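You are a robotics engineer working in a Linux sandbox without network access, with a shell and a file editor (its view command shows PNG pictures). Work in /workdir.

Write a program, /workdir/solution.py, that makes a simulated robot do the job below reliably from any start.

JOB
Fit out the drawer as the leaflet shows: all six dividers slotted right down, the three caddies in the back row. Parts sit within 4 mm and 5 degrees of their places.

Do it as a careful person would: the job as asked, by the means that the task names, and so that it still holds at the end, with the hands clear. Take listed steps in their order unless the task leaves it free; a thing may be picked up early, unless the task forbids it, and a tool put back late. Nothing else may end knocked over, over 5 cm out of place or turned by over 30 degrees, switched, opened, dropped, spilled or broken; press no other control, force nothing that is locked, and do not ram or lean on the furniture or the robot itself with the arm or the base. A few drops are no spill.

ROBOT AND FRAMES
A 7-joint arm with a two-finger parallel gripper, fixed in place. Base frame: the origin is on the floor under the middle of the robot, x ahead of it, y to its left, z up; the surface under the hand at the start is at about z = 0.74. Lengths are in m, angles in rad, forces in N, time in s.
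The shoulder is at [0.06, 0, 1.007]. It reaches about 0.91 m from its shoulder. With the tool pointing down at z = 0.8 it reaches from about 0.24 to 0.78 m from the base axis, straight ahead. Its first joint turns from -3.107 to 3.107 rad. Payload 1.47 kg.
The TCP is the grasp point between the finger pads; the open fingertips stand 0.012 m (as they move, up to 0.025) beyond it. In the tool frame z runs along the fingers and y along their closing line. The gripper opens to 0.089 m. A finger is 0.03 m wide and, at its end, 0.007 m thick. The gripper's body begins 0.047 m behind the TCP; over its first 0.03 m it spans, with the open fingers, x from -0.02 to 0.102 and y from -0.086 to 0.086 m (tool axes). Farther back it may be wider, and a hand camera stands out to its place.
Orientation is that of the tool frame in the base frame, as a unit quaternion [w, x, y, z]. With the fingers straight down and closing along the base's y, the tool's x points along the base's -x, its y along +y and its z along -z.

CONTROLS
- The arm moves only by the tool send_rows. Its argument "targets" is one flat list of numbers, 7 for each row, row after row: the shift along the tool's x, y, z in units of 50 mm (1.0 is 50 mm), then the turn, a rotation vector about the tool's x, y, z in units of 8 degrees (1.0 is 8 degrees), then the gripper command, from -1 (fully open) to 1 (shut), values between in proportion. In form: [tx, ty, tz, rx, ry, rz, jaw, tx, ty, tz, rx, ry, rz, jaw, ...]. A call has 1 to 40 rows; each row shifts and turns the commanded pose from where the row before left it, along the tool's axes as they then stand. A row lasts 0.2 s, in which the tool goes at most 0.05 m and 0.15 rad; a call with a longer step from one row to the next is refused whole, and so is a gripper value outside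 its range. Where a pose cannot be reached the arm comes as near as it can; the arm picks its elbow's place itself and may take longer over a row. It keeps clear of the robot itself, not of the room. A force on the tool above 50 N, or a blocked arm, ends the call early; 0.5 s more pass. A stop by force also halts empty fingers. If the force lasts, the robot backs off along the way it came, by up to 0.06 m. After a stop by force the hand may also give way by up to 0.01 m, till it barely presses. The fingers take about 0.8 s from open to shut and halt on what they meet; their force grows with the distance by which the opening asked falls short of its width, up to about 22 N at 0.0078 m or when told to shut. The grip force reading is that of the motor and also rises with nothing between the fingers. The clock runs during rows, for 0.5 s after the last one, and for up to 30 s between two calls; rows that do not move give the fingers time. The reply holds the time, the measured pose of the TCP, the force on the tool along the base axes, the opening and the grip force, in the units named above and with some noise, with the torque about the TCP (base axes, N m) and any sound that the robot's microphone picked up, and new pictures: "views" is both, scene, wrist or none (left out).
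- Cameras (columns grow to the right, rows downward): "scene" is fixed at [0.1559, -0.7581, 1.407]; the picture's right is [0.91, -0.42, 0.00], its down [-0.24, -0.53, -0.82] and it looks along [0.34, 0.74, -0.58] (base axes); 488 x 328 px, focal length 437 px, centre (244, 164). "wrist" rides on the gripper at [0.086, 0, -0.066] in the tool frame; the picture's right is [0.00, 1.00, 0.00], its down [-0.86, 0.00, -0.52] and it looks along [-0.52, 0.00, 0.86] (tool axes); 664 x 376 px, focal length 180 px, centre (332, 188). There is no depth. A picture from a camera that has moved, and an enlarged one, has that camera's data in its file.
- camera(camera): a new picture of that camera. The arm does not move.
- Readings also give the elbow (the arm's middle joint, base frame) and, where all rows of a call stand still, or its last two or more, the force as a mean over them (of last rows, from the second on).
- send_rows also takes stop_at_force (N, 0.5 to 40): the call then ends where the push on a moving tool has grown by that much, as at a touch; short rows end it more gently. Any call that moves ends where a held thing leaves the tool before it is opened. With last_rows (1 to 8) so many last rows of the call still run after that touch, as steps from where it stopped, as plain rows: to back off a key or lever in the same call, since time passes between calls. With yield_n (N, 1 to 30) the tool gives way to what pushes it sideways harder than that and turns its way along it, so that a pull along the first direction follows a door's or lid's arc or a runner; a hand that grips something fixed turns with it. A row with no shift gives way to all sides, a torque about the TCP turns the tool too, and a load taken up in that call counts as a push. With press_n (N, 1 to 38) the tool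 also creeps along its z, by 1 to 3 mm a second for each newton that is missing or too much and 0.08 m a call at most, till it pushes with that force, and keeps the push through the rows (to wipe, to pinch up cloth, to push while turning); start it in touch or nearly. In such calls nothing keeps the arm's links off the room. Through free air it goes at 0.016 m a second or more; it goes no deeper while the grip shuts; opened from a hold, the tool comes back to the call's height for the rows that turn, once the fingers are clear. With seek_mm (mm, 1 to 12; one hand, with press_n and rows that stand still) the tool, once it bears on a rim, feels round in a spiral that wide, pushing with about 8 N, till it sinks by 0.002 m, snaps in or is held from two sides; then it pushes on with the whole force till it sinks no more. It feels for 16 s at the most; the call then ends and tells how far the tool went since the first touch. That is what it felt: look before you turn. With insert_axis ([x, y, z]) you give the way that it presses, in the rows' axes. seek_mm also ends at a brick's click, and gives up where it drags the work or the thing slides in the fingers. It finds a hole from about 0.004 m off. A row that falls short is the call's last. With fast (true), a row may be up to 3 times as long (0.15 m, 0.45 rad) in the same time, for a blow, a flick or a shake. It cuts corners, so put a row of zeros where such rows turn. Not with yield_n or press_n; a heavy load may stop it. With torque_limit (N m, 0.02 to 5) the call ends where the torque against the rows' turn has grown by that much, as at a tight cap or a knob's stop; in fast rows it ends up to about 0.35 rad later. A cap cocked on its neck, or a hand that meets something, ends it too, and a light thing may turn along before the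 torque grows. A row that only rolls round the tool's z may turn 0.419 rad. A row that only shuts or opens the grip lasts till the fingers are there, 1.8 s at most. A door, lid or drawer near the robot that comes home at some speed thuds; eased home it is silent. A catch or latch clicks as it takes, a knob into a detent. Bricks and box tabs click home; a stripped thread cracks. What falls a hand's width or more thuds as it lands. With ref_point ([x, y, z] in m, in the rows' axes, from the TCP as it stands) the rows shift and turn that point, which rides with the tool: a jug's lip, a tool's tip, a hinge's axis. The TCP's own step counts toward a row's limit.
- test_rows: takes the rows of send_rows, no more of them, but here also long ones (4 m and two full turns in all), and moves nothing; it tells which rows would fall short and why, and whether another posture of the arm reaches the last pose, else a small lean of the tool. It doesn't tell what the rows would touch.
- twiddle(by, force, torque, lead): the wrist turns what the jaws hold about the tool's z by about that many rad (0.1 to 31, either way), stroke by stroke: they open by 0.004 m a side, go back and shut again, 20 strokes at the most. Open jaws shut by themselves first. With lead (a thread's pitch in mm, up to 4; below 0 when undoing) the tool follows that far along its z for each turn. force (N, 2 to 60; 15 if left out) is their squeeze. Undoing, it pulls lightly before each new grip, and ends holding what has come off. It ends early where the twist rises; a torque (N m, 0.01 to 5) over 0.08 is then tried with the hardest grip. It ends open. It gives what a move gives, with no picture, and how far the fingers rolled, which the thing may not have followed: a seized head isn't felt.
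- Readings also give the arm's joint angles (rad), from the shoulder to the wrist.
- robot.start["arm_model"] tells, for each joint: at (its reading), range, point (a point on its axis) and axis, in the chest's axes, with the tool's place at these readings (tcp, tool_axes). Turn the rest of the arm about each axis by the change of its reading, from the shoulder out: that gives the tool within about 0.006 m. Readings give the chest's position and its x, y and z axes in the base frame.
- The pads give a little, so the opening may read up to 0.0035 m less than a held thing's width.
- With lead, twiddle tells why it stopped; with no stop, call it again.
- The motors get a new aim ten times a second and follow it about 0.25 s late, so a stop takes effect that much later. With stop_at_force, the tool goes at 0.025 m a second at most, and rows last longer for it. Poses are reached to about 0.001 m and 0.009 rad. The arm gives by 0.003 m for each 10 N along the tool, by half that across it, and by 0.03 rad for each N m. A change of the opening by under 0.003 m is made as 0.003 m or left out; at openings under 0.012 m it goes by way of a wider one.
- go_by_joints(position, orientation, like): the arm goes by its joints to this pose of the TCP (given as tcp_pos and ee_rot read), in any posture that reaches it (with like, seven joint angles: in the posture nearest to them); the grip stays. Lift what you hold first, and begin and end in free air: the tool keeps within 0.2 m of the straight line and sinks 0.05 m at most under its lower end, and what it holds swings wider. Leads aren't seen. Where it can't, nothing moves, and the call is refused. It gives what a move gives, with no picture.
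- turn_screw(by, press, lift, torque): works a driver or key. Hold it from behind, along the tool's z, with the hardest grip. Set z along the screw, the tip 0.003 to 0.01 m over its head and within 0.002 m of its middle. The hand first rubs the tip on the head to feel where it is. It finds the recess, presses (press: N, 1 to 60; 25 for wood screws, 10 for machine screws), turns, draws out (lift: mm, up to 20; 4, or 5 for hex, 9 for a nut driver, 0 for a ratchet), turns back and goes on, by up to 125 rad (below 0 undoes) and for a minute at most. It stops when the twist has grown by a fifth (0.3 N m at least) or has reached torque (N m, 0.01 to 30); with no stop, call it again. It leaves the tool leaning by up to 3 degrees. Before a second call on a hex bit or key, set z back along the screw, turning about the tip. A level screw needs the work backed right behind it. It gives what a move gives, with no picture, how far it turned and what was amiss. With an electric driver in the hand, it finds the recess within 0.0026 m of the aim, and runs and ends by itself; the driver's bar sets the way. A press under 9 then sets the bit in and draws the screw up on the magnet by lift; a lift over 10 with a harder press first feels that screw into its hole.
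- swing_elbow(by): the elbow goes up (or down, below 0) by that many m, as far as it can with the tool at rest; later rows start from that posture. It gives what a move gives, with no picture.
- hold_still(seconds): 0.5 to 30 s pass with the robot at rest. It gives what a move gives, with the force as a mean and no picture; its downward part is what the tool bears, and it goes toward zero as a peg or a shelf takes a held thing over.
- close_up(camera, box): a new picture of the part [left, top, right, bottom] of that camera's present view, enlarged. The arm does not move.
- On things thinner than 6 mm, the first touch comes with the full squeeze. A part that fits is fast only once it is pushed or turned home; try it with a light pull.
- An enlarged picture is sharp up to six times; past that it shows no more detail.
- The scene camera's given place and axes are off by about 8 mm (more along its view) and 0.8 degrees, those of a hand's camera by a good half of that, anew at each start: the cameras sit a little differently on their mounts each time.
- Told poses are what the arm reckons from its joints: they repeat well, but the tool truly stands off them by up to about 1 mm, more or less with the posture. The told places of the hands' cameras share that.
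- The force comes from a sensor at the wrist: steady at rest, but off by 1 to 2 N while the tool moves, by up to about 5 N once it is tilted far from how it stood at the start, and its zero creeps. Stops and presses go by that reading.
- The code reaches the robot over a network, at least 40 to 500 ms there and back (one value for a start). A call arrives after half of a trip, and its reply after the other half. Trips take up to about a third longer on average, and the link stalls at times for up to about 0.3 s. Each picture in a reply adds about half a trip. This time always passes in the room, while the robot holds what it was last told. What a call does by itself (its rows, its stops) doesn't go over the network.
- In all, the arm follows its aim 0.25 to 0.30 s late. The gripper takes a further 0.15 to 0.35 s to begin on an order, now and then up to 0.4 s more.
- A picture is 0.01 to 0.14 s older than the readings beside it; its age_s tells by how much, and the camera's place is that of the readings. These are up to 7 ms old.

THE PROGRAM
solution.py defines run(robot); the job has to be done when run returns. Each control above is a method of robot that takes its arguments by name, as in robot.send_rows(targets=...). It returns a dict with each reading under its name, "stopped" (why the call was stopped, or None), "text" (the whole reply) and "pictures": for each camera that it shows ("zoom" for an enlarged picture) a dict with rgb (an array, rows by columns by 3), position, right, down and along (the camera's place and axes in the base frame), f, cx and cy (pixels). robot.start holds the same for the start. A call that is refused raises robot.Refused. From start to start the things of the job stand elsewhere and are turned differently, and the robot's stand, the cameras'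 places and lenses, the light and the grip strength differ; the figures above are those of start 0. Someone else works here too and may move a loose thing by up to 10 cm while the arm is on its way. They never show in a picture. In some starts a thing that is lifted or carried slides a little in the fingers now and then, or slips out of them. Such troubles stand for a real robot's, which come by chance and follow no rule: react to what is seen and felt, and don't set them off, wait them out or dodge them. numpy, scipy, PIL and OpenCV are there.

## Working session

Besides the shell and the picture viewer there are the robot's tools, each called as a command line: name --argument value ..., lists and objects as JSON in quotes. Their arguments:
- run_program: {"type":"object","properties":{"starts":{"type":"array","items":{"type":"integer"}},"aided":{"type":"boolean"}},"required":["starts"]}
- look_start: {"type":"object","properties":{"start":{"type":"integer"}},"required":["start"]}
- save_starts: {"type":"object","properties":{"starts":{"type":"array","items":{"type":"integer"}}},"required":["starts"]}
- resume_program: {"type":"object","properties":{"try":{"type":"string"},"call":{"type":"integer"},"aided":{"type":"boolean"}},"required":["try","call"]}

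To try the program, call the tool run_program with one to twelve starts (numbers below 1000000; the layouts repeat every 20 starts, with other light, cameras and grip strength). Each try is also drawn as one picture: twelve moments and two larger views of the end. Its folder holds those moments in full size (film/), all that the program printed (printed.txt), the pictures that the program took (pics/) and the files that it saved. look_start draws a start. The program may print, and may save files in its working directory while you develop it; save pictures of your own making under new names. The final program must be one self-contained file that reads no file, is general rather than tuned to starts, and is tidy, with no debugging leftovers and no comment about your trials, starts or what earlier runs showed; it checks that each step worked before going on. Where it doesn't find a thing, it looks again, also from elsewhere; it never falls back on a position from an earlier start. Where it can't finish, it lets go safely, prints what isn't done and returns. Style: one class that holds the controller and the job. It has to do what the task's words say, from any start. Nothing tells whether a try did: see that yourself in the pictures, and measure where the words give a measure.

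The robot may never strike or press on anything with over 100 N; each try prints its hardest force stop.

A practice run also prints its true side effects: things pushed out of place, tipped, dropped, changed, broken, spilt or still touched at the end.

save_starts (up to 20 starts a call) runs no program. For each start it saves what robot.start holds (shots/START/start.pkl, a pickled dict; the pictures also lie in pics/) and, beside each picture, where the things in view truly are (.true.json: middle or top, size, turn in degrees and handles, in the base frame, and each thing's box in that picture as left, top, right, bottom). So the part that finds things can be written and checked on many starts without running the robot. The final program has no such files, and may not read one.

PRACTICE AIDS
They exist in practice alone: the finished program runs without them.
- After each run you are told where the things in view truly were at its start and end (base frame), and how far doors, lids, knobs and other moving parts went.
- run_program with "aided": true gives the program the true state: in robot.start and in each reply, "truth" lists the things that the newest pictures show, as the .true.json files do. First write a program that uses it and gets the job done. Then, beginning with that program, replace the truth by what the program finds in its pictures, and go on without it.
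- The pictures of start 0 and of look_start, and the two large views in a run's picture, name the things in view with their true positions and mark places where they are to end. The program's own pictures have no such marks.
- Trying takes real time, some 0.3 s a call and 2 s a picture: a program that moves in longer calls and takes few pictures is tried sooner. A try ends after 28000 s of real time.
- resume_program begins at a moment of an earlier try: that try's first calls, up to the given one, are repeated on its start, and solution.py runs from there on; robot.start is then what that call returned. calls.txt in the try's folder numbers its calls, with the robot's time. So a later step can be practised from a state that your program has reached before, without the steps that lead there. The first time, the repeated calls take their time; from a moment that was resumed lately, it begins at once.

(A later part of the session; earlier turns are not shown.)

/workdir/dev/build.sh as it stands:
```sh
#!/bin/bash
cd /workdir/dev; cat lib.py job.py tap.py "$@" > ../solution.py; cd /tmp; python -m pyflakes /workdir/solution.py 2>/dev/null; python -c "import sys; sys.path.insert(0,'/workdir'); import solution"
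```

```bash
cd /workdir; sed -n 1,400p dev/lib.py
```

```text
"""Fits out a grooved drawer with six dividers and three caddies."""
from contextlib import contextmanager, suppress
from functools import lru_cache
from itertools import islice, permutations, product
from types import SimpleNamespace as Record

import cv2
import numpy as np
from scipy.spatial.transform import Rotation

MM = 0.001
DEG = np.pi / 180
TABLE_Z = 0.74
BOARD = 0.009
FLOOR, RIM, PANEL_TOP = 0.006, 0.066, 0.078
THICK, HEIGHT, SLOT, CUT = 0.006, 0.056, 0.0068, 0.0064
ROW, COLUMN = 0.058, 0.047
FINGERTIP = 0.0245
FULL_OPENING = 0.089
DIRECTIONS = 16
SAT = 15


# ---------------------------------------------------------------- poses

def pose(xyz=(0, 0, 0), turn=(0, 0, 0)):
    """4 x 4 pose from a position and a rotation vector."""
    T = np.eye(4)
    T[:3, :3] = Rotation.from_rotvec(turn).as_matrix()
    T[:3, 3] = xyz
    return T


def upright(xyz, yaw=0.0):
    return pose(xyz, (0, 0, yaw))


def twist(six):
    return pose(six[:3], six[3:6])


def untwist(T):
    return np.r_[T[:3, 3], Rotation.from_matrix(T[:3, :3]).as_rotvec()]


def inverse(T):
    return np.linalg.inv(T)


def apply(T, points):
    return points @ T[:3, :3].T + T[:3, 3]


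def unit(vectors):
    return vectors / np.linalg.norm(vectors, axis=-1, keepdims=True)


def raised(T, height):
    return pose((0, 0, height)) @ T


def backed(tool, distance):
    return tool @ pose((0, 0, -distance))


def yaw_of(T):
    return np.arctan2(T[1, 0], T[0, 0])


def wrap(angle):
    return (angle + np.pi) % (2 * np.pi) - np.pi


def hand_down(xyz, heading, lean=0.0):
    """Tool pose, fingers down, camera side towards heading and lifted by lean."""
    return upright(xyz, heading) @ pose(turn=(0, -lean, 0)) @ pose(turn=(np.pi, 0, 0))


def heading_of(tool):
    return np.arctan2(tool[0, 1], -tool[1, 1])


def resembles(a, b):
    """Whether two tool poses are much the same."""
    return np.linalg.norm((a - b)[:3, 3]) < 0.03 and a[:3, 2] @ b[:3, 2] > 0.9


HALF_TURN = upright((0, 0, 0), np.pi)


# ---------------------------------------------------------------- shapes

def span(half, step):
    return np.arange(-round(half / step), round(half / step) + 1) * step


def grids_in(limits, step, inset):
    """For each pair of limits, values about a step apart; inset keeps them off the limits."""
    return [np.linspace(low, high, 2 * int((high - low) / step) + 3)[inset::2] for low, high in limits]


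def surface(box, step, inset=False):
    """Points on the faces of a box."""
    limits = np.reshape(box, (3, 2))
    grids = grids_in(limits, step, inset)
    return np.array([point for k in range(3) for point in product(*grids[:k], limits[k], *grids[k + 1:])])


def loop(points):
    return [(points[i - 1], points[i]) for i in range(len(points))]


def rectangle(x0, x1, y0, y1, z):
    return loop([(x0, y0, z), (x1, y0, z), (x1, y1, z), (x0, y1, z)])


def plate_edges(outline):
    """The edges of a plate in the xz plane with that outline."""
    near, far = ([(x, side * THICK / 2, z) for x, z in outline] for side in (-1, 1))
    return loop(near) + loop(far) + list(zip(near, far))


def make_shape(name, edges, boxes, **facts):
    """A shape is its edges, cut into short pieces, and the boxes that make up its body."""
    edges = np.array([(a, b) for a, b in edges if np.linalg.norm(np.subtract(b, a)) > 4 * MM])
    points, directions, spans = [], [], []
    for a, b in edges:
        length = np.linalg.norm(b - a)
        count, usable = max(2, round(length / (4 * MM))), length - 1.6 * MM
        for k in range(count):
            points.append((a + b) / 2 + (b - a) / length * usable * ((k + 0.5) / count - 0.5))
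            directions.append((b - a) / length)
            spans.append(usable / count)
    boxes = np.array(boxes, float).reshape(-1, 3, 2)
    skin = np.concatenate([surface(box, 0.012, inset=True) for box in boxes])
    core = np.array([point for box in boxes for point in product(*grids_in(box, 0.012, inset=True))])
    return Record(name=name, edges=edges, points=np.array(points), directions=np.array(directions),
                  spans=np.array(spans), boxes=boxes, skin=skin, core=core, **facts)


def divider_shape(name, length, top_slots=(), foot_slots=(), cut_end=False):
    """A board along x, standing on z = 0; a cut end lies towards +x."""
    half, side, waist, gap = length / 2, THICK / 2, HEIGHT / 2, SLOT / 2
    foot_end = half - cut_end * CUT

    def slot(x, mouth, way):
        shoulder = mouth + way * 0.003
        return [(x - way * (gap + 0.0012), mouth), (x - way * gap, shoulder), (x - way * gap, waist),
                (x + way * gap, waist), (x + way * gap, shoulder), (x + way * (gap + 0.0012), mouth)]

    outline = [(-half, 0)] + [p for x in foot_slots for p in slot(x, 0, 1)] + [(foot_end, 0)]
    outline += [(foot_end, waist), (half, waist)] * cut_end + [(half, HEIGHT)]
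    outline += [p for x in top_slots[::-1] for p in slot(x, HEIGHT, -1)] + [(-half, HEIGHT)]
    boxes = []
    for slots, end, heights in ((foot_slots, foot_end, (0, waist + MM)), (top_slots, half, (waist, HEIGHT))):
        stops = [-half] + [x + s * gap for x in slots for s in (-1, 1)] + [end]
        boxes += [(x0, x1, -side, side, *heights) for x0, x1 in zip(stops[::2], stops[1::2])]
    whole = (-half, half, -side, side, 0, HEIGHT)
    return make_shape(name, plate_edges(outline), boxes, length=length, height=HEIGHT, rim=HEIGHT, cut_end=cut_end,
                      grip_depth=0.0115, pinches=((whole, 1), (whole, 2)))


def caddy_shape():
    """An open box along y with its handle across the middle, along x."""
    x, y, rim, wall, side = 0.0274, 0.0429, 0.0453, 0.0035, THICK / 2
    top, crown, shoulder, drop = 0.078, 0.014, 0.018, 0.004
    edges = rectangle(-x, x, -y, y, rim) + rectangle(wall - x, x - wall, wall - y, y - wall, rim)
    edges += rectangle(-x, x, -y, y, 0.0005) + [((a, b, 0), (a, b, rim)) for a in (-x, x) for b in (-y, y)]
    handle = [(x - wall, rim), (shoulder, top - drop), (crown, top)]
    edges += [edge for edge in plate_edges(handle + [(-a, z) for a, z in handle[::-1]]) if max(edge[0][2], edge[1][2]) > rim]
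    boxes = [(-x, x, -y, wall - y, 0, rim), (-x, x, y - wall, y, 0, rim), (-x, wall - x, -y, y, 0, rim),
             (x - wall, x, -y, y, 0, rim), (-x, x, -y, y, 0, 0.004), (-x, x, -side, side, 0, rim),
             (-shoulder, shoulder, -side, side, 0, top - drop), (-crown, crown, -side, side, 0, top)]
    body, grip = (-x, x, -y, y, 0, rim), (-shoulder, shoulder, -side, side, rim, top)
    return make_shape("caddy", edges, boxes, length=2 * x, height=top, rim=rim, cut_end=False, grip_depth=0.005,
                      pinches=((grip, 1), (body, 0), (body, 1)))


def drawer_shape():
    """The drawer, x from its front to its back, about the middle of its underside."""
    x, y, wall = 0.118, 0.138, 0.012
    edges = rectangle(-x - wall, x + wall, -y - wall, y + wall, RIM)
    for s in (-1, 1):
        for grooves, half, place in (((-COLUMN, COLUMN), y, lambda t, z: (s * x, t, z)),
                                     ((-ROW, 0, ROW) if s > 0 else (-ROW, ROW), x, lambda t, z: (t, s * y, z))):
            stops = [-half] + [g + k * SLOT / 2 for g in grooves for k in (-1, 1)] + [half]
            edges += [(place(a + MM, RIM), place(b - MM, RIM)) for a, b in zip(stops[::2], stops[1::2])]
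            edges += [(place(t, FLOOR + 0.015), place(t, RIM - MM)) for t in stops[1:-1]]
    edges += rectangle(-0.1438, -0.1302, -0.1498, 0.1498, PANEL_TOP - 0.3 * MM)
    boxes = [(-x - wall, -x, -y, y, 0, RIM), (x, x + wall, -y, y, 0, RIM),
             (-x - wall, x + wall, -y - wall, -y, 0, RIM), (-x - wall, x + wall, y, y + wall, 0, RIM),
             (-0.1438, -0.1302, -0.1498, 0.1498, 0, PANEL_TOP - 0.4 * MM), (-x, x, -y, y, 0, FLOOR)]
    return make_shape("drawer", edges, boxes, rim=RIM, cut_end=True)


def holder_shape(divider):
    """The two pairs of blocks between which a divider stands on the board."""
    boxes = [(x - 0.008, x + 0.008, y - 0.004, y + 0.004, 0, 0.014)
             for x in (-0.31 * divider.length, 0.31 * divider.length) for y in (-0.0075, 0.0075)]
    return make_shape("holder", [edge for box in boxes for edge in rectangle(*box[:4], box[5])], boxes)


def hand_boxes(opening):
    """Boxes in the tool frame that hold whatever of the gripper its camera can see."""
    gap = opening / 2
    boxes = [(-0.05, 0.045, -0.09, 0.09, -0.15, -0.044)]
    for s in (-1, 1):
        boxes += [(-0.017, 0.017, *sorted((s * (gap - MM), s * (gap + 0.012))), -0.05, 0.027),
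                  (-0.021, 0.021, *sorted((s * (gap - MM), s * (gap + 0.05))), -0.05, -0.005)]
    return np.array(boxes).reshape(-1, 3, 2)


def fingertip(opening):
    """How far the fingertips stand beyond the TCP."""
    return np.interp(opening, (0.035, 0.05, 0.064, FULL_OPENING), (FINGERTIP, 0.0227, 0.0195, 0.012))


@lru_cache
def hand_points(opening):
    """Points all over the fingers, their links, the gripper's body, its camera and the wrist, in the tool frame."""
    gap, tip = opening / 2, fingertip(opening)
    boxes = [(-0.028, 0.028, -0.052, 0.052, -0.1, -0.047), (-0.038, 0.038, -0.052, 0.052, -0.19, -0.1),
             (-0.057, -0.03, -0.018, 0.018, -0.123, -0.081), (0.04, 0.08, -0.02, 0.02, -0.125, -0.085),
             (0.077, 0.113, -0.025, 0.025, -0.1, -0.064), (-0.05, 0.05, -0.05, 0.05, -0.29, -0.19)]
    points = [surface(box, 0.008 if box[4] > -0.15 else 0.03) for box in boxes]
    links = np.linspace((0.016, 0.045), (0.052 - 1.1 * opening ** 2, 0.062 + 0.22 * opening), 8)
    finger = [surface(box, 0.005) for box in ((-0.015, 0.015, 0, 0.0065, -0.008, 0), (-0.015, 0.015, 0, 0.0135, -0.045, -0.008))]
    finger += [np.array([(x, y, -back - up) for x in (-0.007, 0, 0.007) for y, back in links for up in (0, 0.008)])]
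    points += [(np.concatenate(finger) + (0, gap, tip)) * (1, side, 1) for side in (-1, 1)]
    return np.concatenate(points)


def pinches_on(box, axis):
    """Tool poses in which the pads get a fair hold on a box, squeezing it across that axis; with depth and area."""
    axes, size = np.eye(3), box[:, 1] - box[:, 0]
    tip = fingertip(size[axis])
    pad = np.array(list(product(np.linspace(-0.0125, 0.0125, 6), (0,), tip - np.arange(0.001, 0.037, 0.002))))
    for (normal, along), side, flip in product(permutations({0, 1, 2} - {axis}), (-1, 1), (-1, 1)):
        depths = (0.034, 0.022, 0.015) + (0.0045,) * int(size[normal] < 0.01)
        for shift, angle, depth in product(span(size[along] / 2, 0.018), span(60 * DEG, 15 * DEG), depths):
            y = flip * axes[axis]
            z = -side * np.cos(angle) * axes[normal] + np.sin(angle) * axes[along]
            grasp = np.eye(4)
            grasp[:3, :3] = np.c_[np.cross(y, z), y, z]
            grasp[:3, 3] = box.mean(1) + shift * axes[along] + side * size * axes[normal] / 2 + (depth - tip) * z
            touch = apply(grasp, pad)
            area = ((touch > box[:, 0]) & (touch < box[:, 1])).all(1).sum() * 1e-5
            if area > min(3e-4, 0.019 * size[normal]):
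                yield grasp, depth, area


@lru_cache
def holds_on(pinches):
    """All ways to take hold of a shape. The fingers may come at a thin board askew and scoop it up as they shut."""
    holds = []
    for box, axis in pinches:
        box = np.reshape(box, (3, 2))
        width = box[axis, 1] - box[axis, 0]
        scoops = [(angle, pose(turn=(angle, 0, 0))) for angle in span(45 * DEG * (width < 0.01), 15 * DEG)]
        for (grasp, depth, area), (angle, askew) in product(pinches_on(box, axis), scoops):
            approach = grasp @ askew
            approach[:3, 3] += (grasp[:3, 2] - approach[:3, 2]) * (fingertip(width) - depth / 2)
            opening = min(round(depth * np.tan(abs(angle)) + width / np.cos(angle) + 0.008, 3), FULL_OPENING)
            cost = 400 * abs(grasp[0, 3]) + 600 * (0.034 - depth) - 2e4 * area + 25 * (width > 0.08) + abs(angle) / DEG
            holds.append(Record(grasp=grasp, approach=approach, width=width, opening=opening, cost=cost))
    return holds


DRAWER = drawer_shape()
LONG = divider_shape("long divider", 0.2428, top_slots=(-ROW, 0, ROW))
FULL = divider_shape("full-width divider", 0.2828, foot_slots=(-COLUMN, COLUMN))
MIDDLE = divider_shape("middle divider", 0.1914, foot_slots=(-0.0013,), cut_end=True)
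SHORT = divider_shape("short divider", 0.0974, cut_end=True)
CADDY = caddy_shape()

# The leaflet's steps in their order: each part and its place in the drawer's frame.
STEPS = [
    (LONG, upright((0, COLUMN, FLOOR))),
    (LONG, upright((0, -COLUMN, FLOOR))),
    (FULL, upright((ROW, 0, FLOOR), -np.pi / 2)),
    (MIDDLE, upright((0, 0.0457, FLOOR), -np.pi / 2)),
    (SHORT, upright((-ROW, 0.0927, FLOOR), -np.pi / 2)),
    (SHORT, upright((-ROW, -0.0927, FLOOR), np.pi / 2)),
    (CADDY, upright((0.0895, 2 * COLUMN, FLOOR))),
    (CADDY, upright((0.0895, 0, FLOOR))),
    (CADDY, upright((0.0895, -2 * COLUMN, FLOOR))),
]


# ---------------------------------------------------------------- edges in pictures

def project(view, points):
    """Pixels and depths of points given in the base frame."""
    local = apply(inverse(view.camera), points)
    depth = np.maximum(local[..., 2], 1e-4)
    return view.centre + view.focal * local[..., :2] / depth[..., None], depth


def hidden(points, eye, bodies):
    """Which points have one of the bodies, pairs of boxes and a pose, between them and the eye."""
    result = np.zeros(len(points), bool)
    for boxes, T in bodies:
        start = apply(inverse(T), points)[:, None]
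        ray = apply(inverse(T), eye) - start
        ray[np.abs(ray) < 1e-9] = 1e-9
        a, b = (boxes[:, :, 0] + 0.2 * MM - start) / ray, (boxes[:, :, 1] - 0.2 * MM - start) / ray
        enter, leave = np.minimum(a, b).max(2), np.maximum(a, b).min(2)
        result |= ((leave > np.maximum(enter, 0)) & (enter < 1)).any(1)
    return result


def edge_profiles(view, shape, T, bodies, reach):
    """Contrast across each visible piece of the shape's edges, up to reach on either side."""
    points = apply(T, shape.points)
    pixels, depth = project(view, points)
    along = (project(view, points + shape.directions @ T[:3, :3].T * MM)[0] - pixels) / MM
    scale = view.focal / depth
    size = np.array(view.image.shape[1::-1])
    seen = (depth > 0.02) & (pixels > 4).all(1) & (pixels < size - 5).all(1)
    seen &= np.linalg.norm(along, axis=1) > 0.25 * scale
    seen[seen] = ~hidden(points[seen], view.camera[:3, 3], bodies + [(shape.boxes, T)] + view.bodies)
    if not seen.any():
        return None
    pixels, along, scale = pixels[seen], along[seen], scale[seen]
    normals = along[:, ::-1] * (-1, 1) / np.linalg.norm(along, axis=1, keepdims=True)
    limit = np.maximum(reach * scale, 1.5)
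    steps = int(2 * limit.max()) + 4
    offsets = np.arange(-steps, steps + 1) / 2
    colours = 0
    for k in np.linspace(-0.4, 0.4, 7):
        spots = (pixels + k * shape.spans[seen, None] * along)[:, None] + offsets[:, None] * normals[:, None]
        colours += cv2.remap(view.image, spots.astype(np.float32), None, cv2.INTER_LINEAR,
                             borderMode=cv2.BORDER_REPLICATE) / 7
    contrast = np.linalg.norm(colours[:, 2:] - colours[:, :-2], axis=2)
    return Record(view=view, index=np.flatnonzero(seen), pixels=pixels, normals=normals, scale=scale, limit=limit,
                  offsets=offsets[1:-1], contrast=contrast)


def pick_edges(found):
    """Adds to the profiles where each has its edge (pixels along the normal) and how much that counts."""
    c, rows = found.contrast, np.arange(len(found.contrast))
    peaks = c[:, 1:-1] * (c[:, 1:-1] >= c[:, 2:]) * (c[:, 1:-1] > c[:, :-2])
    away = np.abs(found.offsets[1:-1]) / found.limit[:, None]
    peaks = peaks * (away <= 1)
    best = (peaks / (peaks + SAT) * (1 - 0.6 * away ** 2)).argmax(1) + 1
    before, at, after = c[rows, best - 1], c[rows, best], c[rows, best + 1]
    found.offset = found.offsets[best] + 0.25 * (before - after) / np.minimum(before - 2 * at + after, -1e-6)
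    found.weight = np.where(peaks.max(1) > 2.5, at / (at + 8), 0)
    return found


def shift_across(found, shape, T):
    """How far the pieces move across their edges in the picture when the shape stands at T."""
    pixels = project(found.view, apply(T, shape.points[found.index]))[0]
    return ((pixels - found.pixels) * found.normals).sum(1)


def jacobian(function, count):
    base = function(np.zeros(count))
    return base, np.stack([(function(step) - base) / 1e-5 for step in np.eye(count) * 1e-5], 1)


def robust_solve(residuals, weights, state, spread, tolerance):
    """The step that best zeroes the residuals, outliers discounted, with state kept near zero by spread."""
    base, slopes = jacobian(residuals, len(state))
    step = np.zeros(len(state))
    for _ in range(8):
        w = weights / (1 + ((base + slopes @ step) / tolerance) ** 2)
        normal = slopes.T @ (slopes * w[:, None]) + np.diag(1 / np.square(spread))
        step = -np.linalg.solve(normal, slopes.T @ (w * base) + state / np.square(spread))
    return step, np.sqrt(np.diag(np.linalg.inv(normal)))


def snap(views, shape, T, bodies, grids, pivot):
    """The pose with the most edge under its outline, among all steps {axis: values} about the pivot."""
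    steps = np.zeros((int(np.prod([len(g) for g in grids.values()])), 6))
    steps[:, list(grids)] = np.stack(np.meshgrid(*grids.values()), -1).reshape(len(steps), -1)
    extent = np.abs(steps).max(0)
    reach = np.linalg.norm(extent[:3]) + extent[3:].max() * np.abs(shape.points).max()
    score = -200 * np.linalg.norm(steps[:, :3], axis=1)
    for view in views:
        found = edge_profiles(view, shape, T, bodies, reach)
        if found is None:
            continue
        slopes = jacobian(lambda v: shift_across(found, shape, T @ pivot @ twist(v) @ inverse(pivot)), 6)[1]
        strength = (found.contrast / (found.contrast + 15)).astype(np.float32)
        for profile, slope in zip(strength, slopes):
            score += np.interp(steps @ slope, found.offsets, profile)
    return T @ pivot @ twist(steps[score.argmax()]) @ inverse(pivot)


def fit(views, shape, T, bodies, spread, reaches=(1.5 * MM, MM, 0.7 * MM), pivot=np.eye(4)):
    """Refines a pose on the edges near it. Spread is how far it may be off, along and about the pivot's axes."""
    state, error, support, count, founds = np.zeros(6), np.array(spread), 0.0, 0, []

    def moved(v):
        return T @ pivot @ twist(v) @ inverse(pivot)

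    for reach in reaches:
        founds = [edge_profiles(view, shape, moved(state), bodies, reach) for view in views]
```

```bash
cd /workdir; sed -n 400,760p dev/lib.py
```

```text
        founds = [edge_profiles(view, shape, moved(state), bodies, reach) for view in views]
        founds = [pick_edges(found) for found in founds if found is not None]
        if not founds:
            break

        def residuals(step):
            return np.concatenate([shift_across(f, shape, moved(state + step)) - f.offset for f in founds])

        weights, scale = (np.concatenate([getattr(f, key) for f in founds]) for key in ("weight", "scale"))
        step, error = robust_solve(residuals, weights, state, spread, np.maximum(0.3 * reach * scale, 0.4))
        agrees = (weights > 0.3) & (np.abs(residuals(step)) < np.maximum(0.5 * MM * scale, 0.7))
        state, support, count = state + step, agrees.mean(), int(agrees.sum())
    return Record(shape=shape, pose=moved(state), error=error, support=support, count=count, merit=count * support ** 2,
                  seen=np.concatenate([f.index for f in founds] + [[0]]))


# ---------------------------------------------------------------- finding things

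def edge_map(view):
    """For each direction and pixel, how much it speaks for an edge (above 0) or against one (below 0)."""
    gx, gy = (cv2.Sobel(view.image, cv2.CV_32F, *order, scale=1 / 8) for order in ((1, 0), (0, 1)))
    xx, xy, yy = (cv2.GaussianBlur((a * b).sum(2), (0, 0), 0.7) for a, b in ((gx, gx), (gx, gy), (gy, gy)))
    across = np.arctan2(2 * xy, xx - yy) / 2
    size = np.sqrt((gx ** 2 + gy ** 2).sum(2))
    rows, columns = np.indices(size.shape, np.float32)
    sides = [cv2.remap(size, columns + s * np.cos(across), rows + s * np.sin(across), cv2.INTER_LINEAR) for s in (-1, 1)]
    strength = (size >= np.maximum(*sides)) * np.clip((size - 1.5) / (size + 2), 0, 1)
    layers = []
    for k in range(DIRECTIONS):
        match = np.clip(2 - np.abs(np.sin(across + np.pi / 2 - k * np.pi / DIRECTIONS)) / 0.17, 0, 1)
        layer = cv2.dilate((strength * match).astype(np.float32), np.ones((3, 3)))
        layers.append(cv2.GaussianBlur(layer, (0, 0), 0.7) - cv2.blur(layer, (25, 25)) / 2 - 0.1)
    layers = np.array(layers)
    layers[:, [0, -1]] = layers[:, :, [0, -1]] = 0
    return layers


def explain(view, shape, T, bodies):
    """Takes the edges of a known thing out of the view's edge map."""
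    points = apply(T, shape.points)
    reach = shape.directions @ T[:3, :3].T * shape.spans[:, None] * 0.6
    (starts, depth), (ends, _) = project(view, points - reach), project(view, points + reach)
    seen = (depth > 0.02) & ~hidden(points, view.camera[:3, 3], bodies + [(shape.boxes, T)])
    mask = np.zeros(view.image.shape[:2], np.uint8)
    cv2.polylines(mask, list(np.stack([starts, ends], 1)[seen].round().astype(np.int32)), False, 1, 4)
    view.edges[:, mask > 0] = np.minimum(view.edges[:, mask > 0], 0)


def edge_scores(views, shape, poses, stride=3):
    """How well the edge maps bear out the shape at each of many poses."""
    points, directions = shape.points[::stride].astype(np.float32), shape.directions[::stride].astype(np.float32)
    scores = np.zeros(len(poses))
    for view in views:
        corner = np.array(view.image.shape[1::-1]) - 1
        for first in range(0, len(poses), 1000):
            M = (inverse(view.camera) @ poses[first:first + 1000]).astype(np.float32)
            local, way = M[:, :3, :3] @ points.T + M[:, :3, 3:], M[:, :3, :3] @ directions.T
            flat = local[:, :2] / np.maximum(local[:, 2:], 1e-3)
            way = way[:, :2] - flat * way[:, 2:]
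            layer = np.rint(np.arctan2(way[:, 1], way[:, 0]) * (DIRECTIONS / np.pi)).astype(int) % DIRECTIONS
            column, row = (np.clip(flat[:, k] * view.focal + view.centre[k] + 0.5, 0, corner[k]).astype(int) for k in (0, 1))
            weight = np.minimum(np.hypot(way[:, 0], way[:, 1]), 1)
            scores[first:first + 1000] += (view.edges[layer, row, column] * weight) @ shape.spans[::stride]
    return scores


def edge_along(view, ends):
    """The edge map's mean along lines between pairs of pixels."""
    way = ends[:, 1] - ends[:, 0]
    layer = np.rint(np.arctan2(way[:, 1], way[:, 0]) * (DIRECTIONS / np.pi)).astype(int) % DIRECTIONS
    spots = ends[:, :1] + np.linspace(0.05, 0.95, 11)[:, None] * way[:, None] + 0.5
    spots = np.clip(spots, 0, np.array(view.image.shape[1::-1]) - 1).astype(int)
    return view.edges[layer[:, None], spots[..., 1], spots[..., 0]].mean(1)


def straight_edges(view):
    """The view's unexplained straight edges, as pairs of rays in the base frame."""
    detector = cv2.createLineSegmentDetector(cv2.LSD_REFINE_STD, 1.0, 0.6, 1.0)
    channels = view.image.mean(2), 128 + view.image[..., 0] - view.image[..., 2]
    found = [detector.detect(np.clip(channel, 0, 255).astype(np.uint8))[0] for channel in channels]
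    ends = np.concatenate([np.zeros((0, 2, 2))] + [f.reshape(-1, 2, 2) for f in found if f is not None])
    ends = ends[(edge_along(view, ends) > 0.1) & (np.linalg.norm(ends[:, 1] - ends[:, 0], axis=1) > 12)]
    return np.dstack([(ends - view.centre) / view.focal, np.ones((len(ends), 2))]) @ view.camera[:3, :3].T


def level_lines(view, z):
    """Where the view's straight edges lie if they are level at that height."""
    eye, rays = view.camera[:3, 3], view.rays[(view.rays[:, :, 2] < -0.1).all(1)]
    return eye + rays * (z - eye[2]) / rays[:, :, 2:]


def frames_along(lines):
    """For each line a frame at its start, with x along it and z as far up as can be."""
    x = lines[:, 1] - lines[:, 0]
    y = np.cross((1e-6, 0, 1), x)
    frames = np.tile(np.eye(4), (len(lines), 1, 1))
    for k, axis in enumerate((x, y, np.cross(x, y))):
        frames[:, :3, k] = axis / np.linalg.norm(axis, axis=1, keepdims=True)
    frames[:, :3, 3] = lines[:, 0]
    return frames


def poses_on(lines, edges, rolls=(0,)):
    """All poses that lay one of a shape's edges on one of the lines, end to end."""
    lines, edges = (np.concatenate([pairs, pairs[:, ::-1]]) for pairs in (lines, edges))
    seen, whole = (np.linalg.norm(pairs[:, 1] - pairs[:, 0], axis=1) for pairs in (lines, edges))
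    line, edge = np.nonzero((seen[:, None] < whole + 0.012) & (seen[:, None] > np.minimum(0.3 * whole, 0.04)))
    turns = np.array([pose(turn=(roll, 0, 0)) for roll in rolls])
    return (frames_along(lines)[line, None] @ turns @ inverse(frames_along(edges))[edge, None]).reshape(-1, 4, 4)


def apart(shape, A, B):
    """How far the shape's corners move between two poses."""
    corners = shape.edges[:, 0].T
    return np.linalg.norm((A - B)[..., :3, :3] @ corners + (A - B)[..., :3, 3:], axis=-2).max(-1)


def best_poses(views, shape, poses, count):
    """The best scored of the poses, no two alike."""
    poses, best = poses[np.argsort(-edge_scores(views, shape, poses))[:3000]], []
    while len(poses) and len(best) < count:
        best.append(poses[0])
        twins = [poses[0]] + [poses[0] @ HALF_TURN] * (not shape.cut_end)
        poses = poses[np.min([apart(shape, poses, twin) for twin in twins], axis=0) > 0.005]
    return best


def rim_edges(shape):
    return shape.edges[(np.abs(shape.edges[:, :, 2] - shape.rim) < 1e-6).all(1)]


def prepare(views, known=()):
    """Gives the views their edge maps and straight edges, without those of the known things."""
    bodies = [(thing.shape.boxes, thing.pose) for thing in known]
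    for view in views:
        view.edges = edge_map(view)
        for thing in known:
            explain(view, thing.shape, thing.pose, bodies)
        view.rays = straight_edges(view)


def spot_drawer(view):
    """The likeliest pose of the drawer in one picture from a camera whose place is known only roughly."""
    prepare([view])
    fits = []
    for error in (-0.008, 0, 0.008):
        lines = level_lines(view, TABLE_Z + BOARD + RIM + error)
        poses = poses_on(lines[(np.linalg.norm(lines[..., :2], axis=2) < 1).all(1)], rim_edges(DRAWER))
        for T in best_poses([view], DRAWER, poses, 3):
            fits += [fit([view], DRAWER, T @ turn, [], (0.02,) * 5 + (0.05,), (0.004, 0.003, 0.002, MM), pose((0, 0, RIM)))
                     for turn in (np.eye(4), HALF_TURN)]
    return max(fits, key=lambda found: found.merit, default=Record(support=0, count=0))


def solve_mount(views, sightings):
    """The camera's offset from its told place and the drawer's pose that together explain all the views."""
    start = upright(sightings[0].pose[:3, 3], yaw_of(sightings[0].pose))
    corners = np.array([(x, y, RIM) for x in (-0.13, 0.13) for y in (-0.15, 0.15)])
    relative = [inverse(view.camera) @ sighting.pose for view, sighting in zip(views, sightings)]
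    state, spread = np.zeros(12), np.array([0.01] * 3 + [0.02] * 3 + [0.05] * 3 + [0.002, 0.002, 0.1])

    def drawer_for(step):
        for view in views:
            view.camera = view.told @ twist((state + step)[:6])
        return start @ twist((state + step)[6:])

    def corner_gaps(step):
        expected = apply(drawer_for(step), corners)
        return np.ravel([apply(view.camera @ seen, corners) - expected for view, seen in zip(views, relative)]) / MM

    def edge_gaps(step):
        drawer = drawer_for(step)
        return np.concatenate([shift_across(found, DRAWER, drawer) - found.offset for found in founds])

    for _ in range(3):
        state = state + robust_solve(corner_gaps, 1.0, state, spread, 1.5)[0]
    for reach in (2 * MM, 1.5 * MM, MM):
        drawer = drawer_for(0)
        founds = [pick_edges(edge_profiles(view, DRAWER, drawer, [], reach)) for view in views]
        state = state + robust_solve(edge_gaps, np.concatenate([f.weight for f in founds]), state, spread, 0.5)[0]
    return twist(state[:6]), drawer_for(0), np.mean(np.abs(edge_gaps(0)) < 0.8)


def bodies_of(things):
    return [(thing.shape.boxes, thing.pose) for thing in things]


def inside(points, bodies, margin=0.0):
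    """Which points lie in one of the bodies, grown by the margin."""
    result = np.zeros(len(points), bool)
    for boxes, T in bodies:
        local, low, high = (points - T[:3, 3]) @ T[:3, :3], boxes[:, :, 0] - margin, boxes[:, :, 1] + margin
        near = ((local > low.min(0)) & (local < high.max(0))).all(1)
        result[near] |= ((local[near, None] > low) & (local[near, None] < high)).all(2).any(1)
    return result


def heights(shape, T):
    return apply(T, shape.edges[:, 0])[:, 2]


def tilt_of(T):
    """The angle between the frame's z and straight up."""
    return np.arccos(np.clip(T[2, 2], -1, 1))


def middle_of(part):
    return apply(part.pose, np.array((0, 0, part.shape.height / 2)))


def refine(views, shape, T, known, spread, turns, doubt=1.0):
    """Pulls a rough pose on to the edges, trying each of the turns; doubt counts against all but the first."""
    centre, bodies = pose((0, 0, shape.height / 2)), bodies_of(known)
    T = fit(views, shape, T, bodies, spread, (3 * MM, 2 * MM), centre).pose
    fits = [fit(views, shape, T @ turn, bodies, spread, (1.5 * MM, MM), centre) for turn in turns]
    return max(fits, key=lambda found: found.merit * (1 if found is fits[0] else doubt))


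def overlaps(part, things):
    """Whether the part would have to share its room with one of the things."""
    return inside(apply(part.pose, part.shape.core), bodies_of(things)).mean() > 0.12


def rests_on(part, things):
    """Whether the part touches one of the things or is low enough to lie on the table or on a cloth."""
    low = heights(part.shape, part.pose).min() < TABLE_Z + 0.04
    return low or inside(apply(part.pose, np.r_[part.shape.points, part.shape.skin]), bodies_of(things), 5 * MM).any()


def find_standing(views, spot, wanted, known, level):
    """Those of the wanted shapes that stand on that level near the spot, the surest first."""
    wanted, found = [shape.name for shape in wanted], []
    while True:
        prepare(views, known + found)
        fits, before = [], len(found)
        for shape in (shape for shape in SHAPES if shape.name in wanted):
            poses = poses_on(np.concatenate([level_lines(view, level + shape.rim) for view in views]), rim_edges(shape))
            poses = poses[np.linalg.norm(poses[:, :2, 3] - spot[:2], axis=1) < SEARCH_RADIUS]
            fits += [refine(views, shape, T, known + found, STANDING, flips(shape)[:1 + shape.cut_end])
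                     for T in best_poses(views, shape, poses, 5)]
        for part in sorted(fits, key=lambda part: -part.merit):
            if part.shape.name in wanted and not overlaps(part, known + found):
                part = fit(views, part.shape, part.pose, bodies_of(known + found), STANDING, (MM,))
                if part.support > 0.55 and part.count > 0.5 * len(part.shape.points):
                    wanted.remove(part.shape.name)
                    found.append(part)
        if len(found) == before or not wanted:
            return found


def space_lines(views, spot, longest):
    """The views' straight edges near the spot, each at the depth on which the other views agree best."""
    lines, worths = [], []
    for view in views:
        eye, others = view.camera[:3, 3], [other for other in views if other is not view]
        normals = np.concatenate([unit(np.cross(other.rays[:, 0], other.rays[:, 1])) for other in others])
        eyes = np.concatenate([np.tile(other.camera[:3, 3], (len(other.rays), 1)) for other in others])
        a, b = np.nonzero(np.abs(unit(np.cross(view.rays[:, 0], view.rays[:, 1])) @ normals.T) < np.cos(6 * DEG))
        depths = ((eyes - eye) * normals).sum(1)[b, None] / ((view.rays[a] * normals[b, None]).sum(2) + 1e-12)
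        ends = eye + view.rays[a] * depths[..., None]
        length = np.linalg.norm(ends[:, 1] - ends[:, 0], axis=1)
        likely = (np.abs(ends[..., 2] - TABLE_Z - 0.08) < 0.09).all(1) & (length > 0.02) & (length < longest + 0.01)
        likely &= np.linalg.norm(ends.mean(1)[:, :2] - spot[:2], axis=1) < SEARCH_RADIUS + longest / 4
        a, ends, length = a[likely], ends[likely], length[likely]
        scores = np.array([edge_along(other, project(other, ends)[0]) for other in others])
        score = scores.max(0) + scores.mean(0)
        order = np.argsort(-score)
        best = order[np.unique(a[order], return_index=True)[1]]
        lines.append(ends[best])
        worths.append(score[best] * np.sqrt(length[best]))
    return np.concatenate(lines)[np.argsort(-np.concatenate(worths))[:150]]


def tints(views, shape, T, bodies):
    """The colour, brightness aside, at each visible spot of the shape's faces."""
    points, found = apply(T, shape.skin), [np.zeros((0, 2))]
    for view in views:
        pixels = np.rint(project(view, points)[0]).astype(int)
        seen = ((pixels >= 0) & (pixels < view.image.shape[1::-1])).all(1)
        seen &= ~hidden(points, view.camera[:3, 3], bodies + [(shape.boxes, T)] + view.bodies)
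        found.append(np.diff(np.log(view.image[pixels[seen, 1], pixels[seen, 0]] + 10)))
    return np.concatenate(found)


def find_fallen(views, spot, part, known):
    """Poses in which the part may lie, in any way, near the spot."""
    shape, bodies = part.shape, bodies_of(known)
    prepare(views, known)
    lengths = np.linalg.norm(shape.edges[:, 1] - shape.edges[:, 0], axis=1)
    poses = poses_on(space_lines(views, spot, lengths.max()), shape.edges[lengths > 0.04], np.arange(0, 360, 15) * DEG)
    poses = poses[(poses[:, 2, :3] @ shape.edges[:, 0].T).min(1) + poses[:, 2, 3] > TABLE_Z - 0.008]
    slides = np.array([pose((x, 0, 0)) for x in span(0.12 * shape.length, MM)])

    def alike(T):
        differences = np.linalg.norm(tints(views, shape, T, bodies) - part.tint, axis=1)
        return (differences < 0.17).sum() / (len(differences) + 5) > 0.42

    fits = []
    for T in [T for T in best_poses(views, shape, poses, 150) if alike(T)][:14]:
        T = fit(views, shape, T, bodies, ANY, (3 * MM, 2 * MM), pose((0, 0, shape.height / 2))).pose
        options = np.concatenate([T @ turn @ slides for turn in flips(shape)])
        fits.append(refine(views, shape, options[edge_scores(views, shape, options, 1).argmax()], known, ANY, flips(shape)))
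    for f in fits: f.novel = edge_scores(views, shape, f.pose[None], 1)[0]; f.ok = alike(f.pose) and not overlaps(f, known) and rests_on(f, known) #dbg
    TRY[:] = fits #dbg
    return [f for f in fits if f.support > 0.66 and alike(f.pose) and not overlaps(f, known) and rests_on(f, known)]


def novelty(views, found):
    """How well a fit explains edges that the known things don't."""
    return found.support * edge_scores(views, found.shape, found.pose[None], 1)[0]


def flips(shape):
    """The turns after which a shape looks much the same."""
    centre = pose((0, 0, shape.height / 2))
    turns = [np.eye(4)] + [HALF_TURN] * shape.cut_end
    return turns + [centre @ pose(turn=(np.pi, 0, 0)) @ inverse(centre) @ turn for turn in turns if shape is not CADDY]


ANY = (0.01, 0.01, 0.01, 0.2, 0.2, 0.2)


def between_pads(T):
    """The pose in the tool frame that shut fingers give to a plate near T."""
    T = pose(turn=np.cross(T[:3, 1], (0, np.sign(T[1, 1]), 0))) @ T
    return pose((0, -T[1, 3], 0)) @ T


def pads_in(held):
    return pose(apply(inverse(held), np.array((0, 0, 0.006))))


def settle_in_hand(view, shape, held):
    """Corrects the pose of a part that has just been gripped by what the camera sees of it."""
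    grids = {0: span(0.002 * (shape is not FULL), 0.5 * MM), 1: span(MM, 0.2 * MM)}
    guess = snap([view], shape, view.tool @ held, [], grids, pads_in(held))
    spread = (MM, 0.5 * MM, 0.3 * MM, 0.001, 0.001, 0.003)
    return inverse(view.tool) @ fit([view], shape, guess, [], spread, CLOSE, pads_in(held)).pose


def see_in_hand(view, shape, held):
    """The best fit, in the tool frame, of a part that may have slid between the pads."""
    seen = fit([view], shape, view.tool @ held, [], (MM, 0.1 * MM, 3 * MM, 0.001, 0.02, 0.001), CLOSE, pads_in(held))
    seen.pose = inverse(view.tool) @ seen.pose
    return seen


CLOSE = (0.6 * MM, 0.4 * MM, 0.3 * MM)
TRY = []
SHAPES = [LONG, FULL, MIDDLE, SHORT, CADDY]
SEARCH_RADIUS = 0.17
BACK = 0.045
SLIDING = (0.01, 0.01, 0.003, 0.002, 0.002, 0.05)
FREE = (0.01, 0.01, 0.005, 0.03, 0.02, 0.05)
NUDGED = (0.003, 0.003, 0.003, 0.03, 0.03, 0.03)
STANDING = (0.01, 0.01, 0.001, 0.002, 0.002, 0.05)
```

```bash
cd /workdir; dev/build.sh; ls runs | tail -5
```

```text
029_start20
029_start21
029_start24
029_start28
029_start29
```

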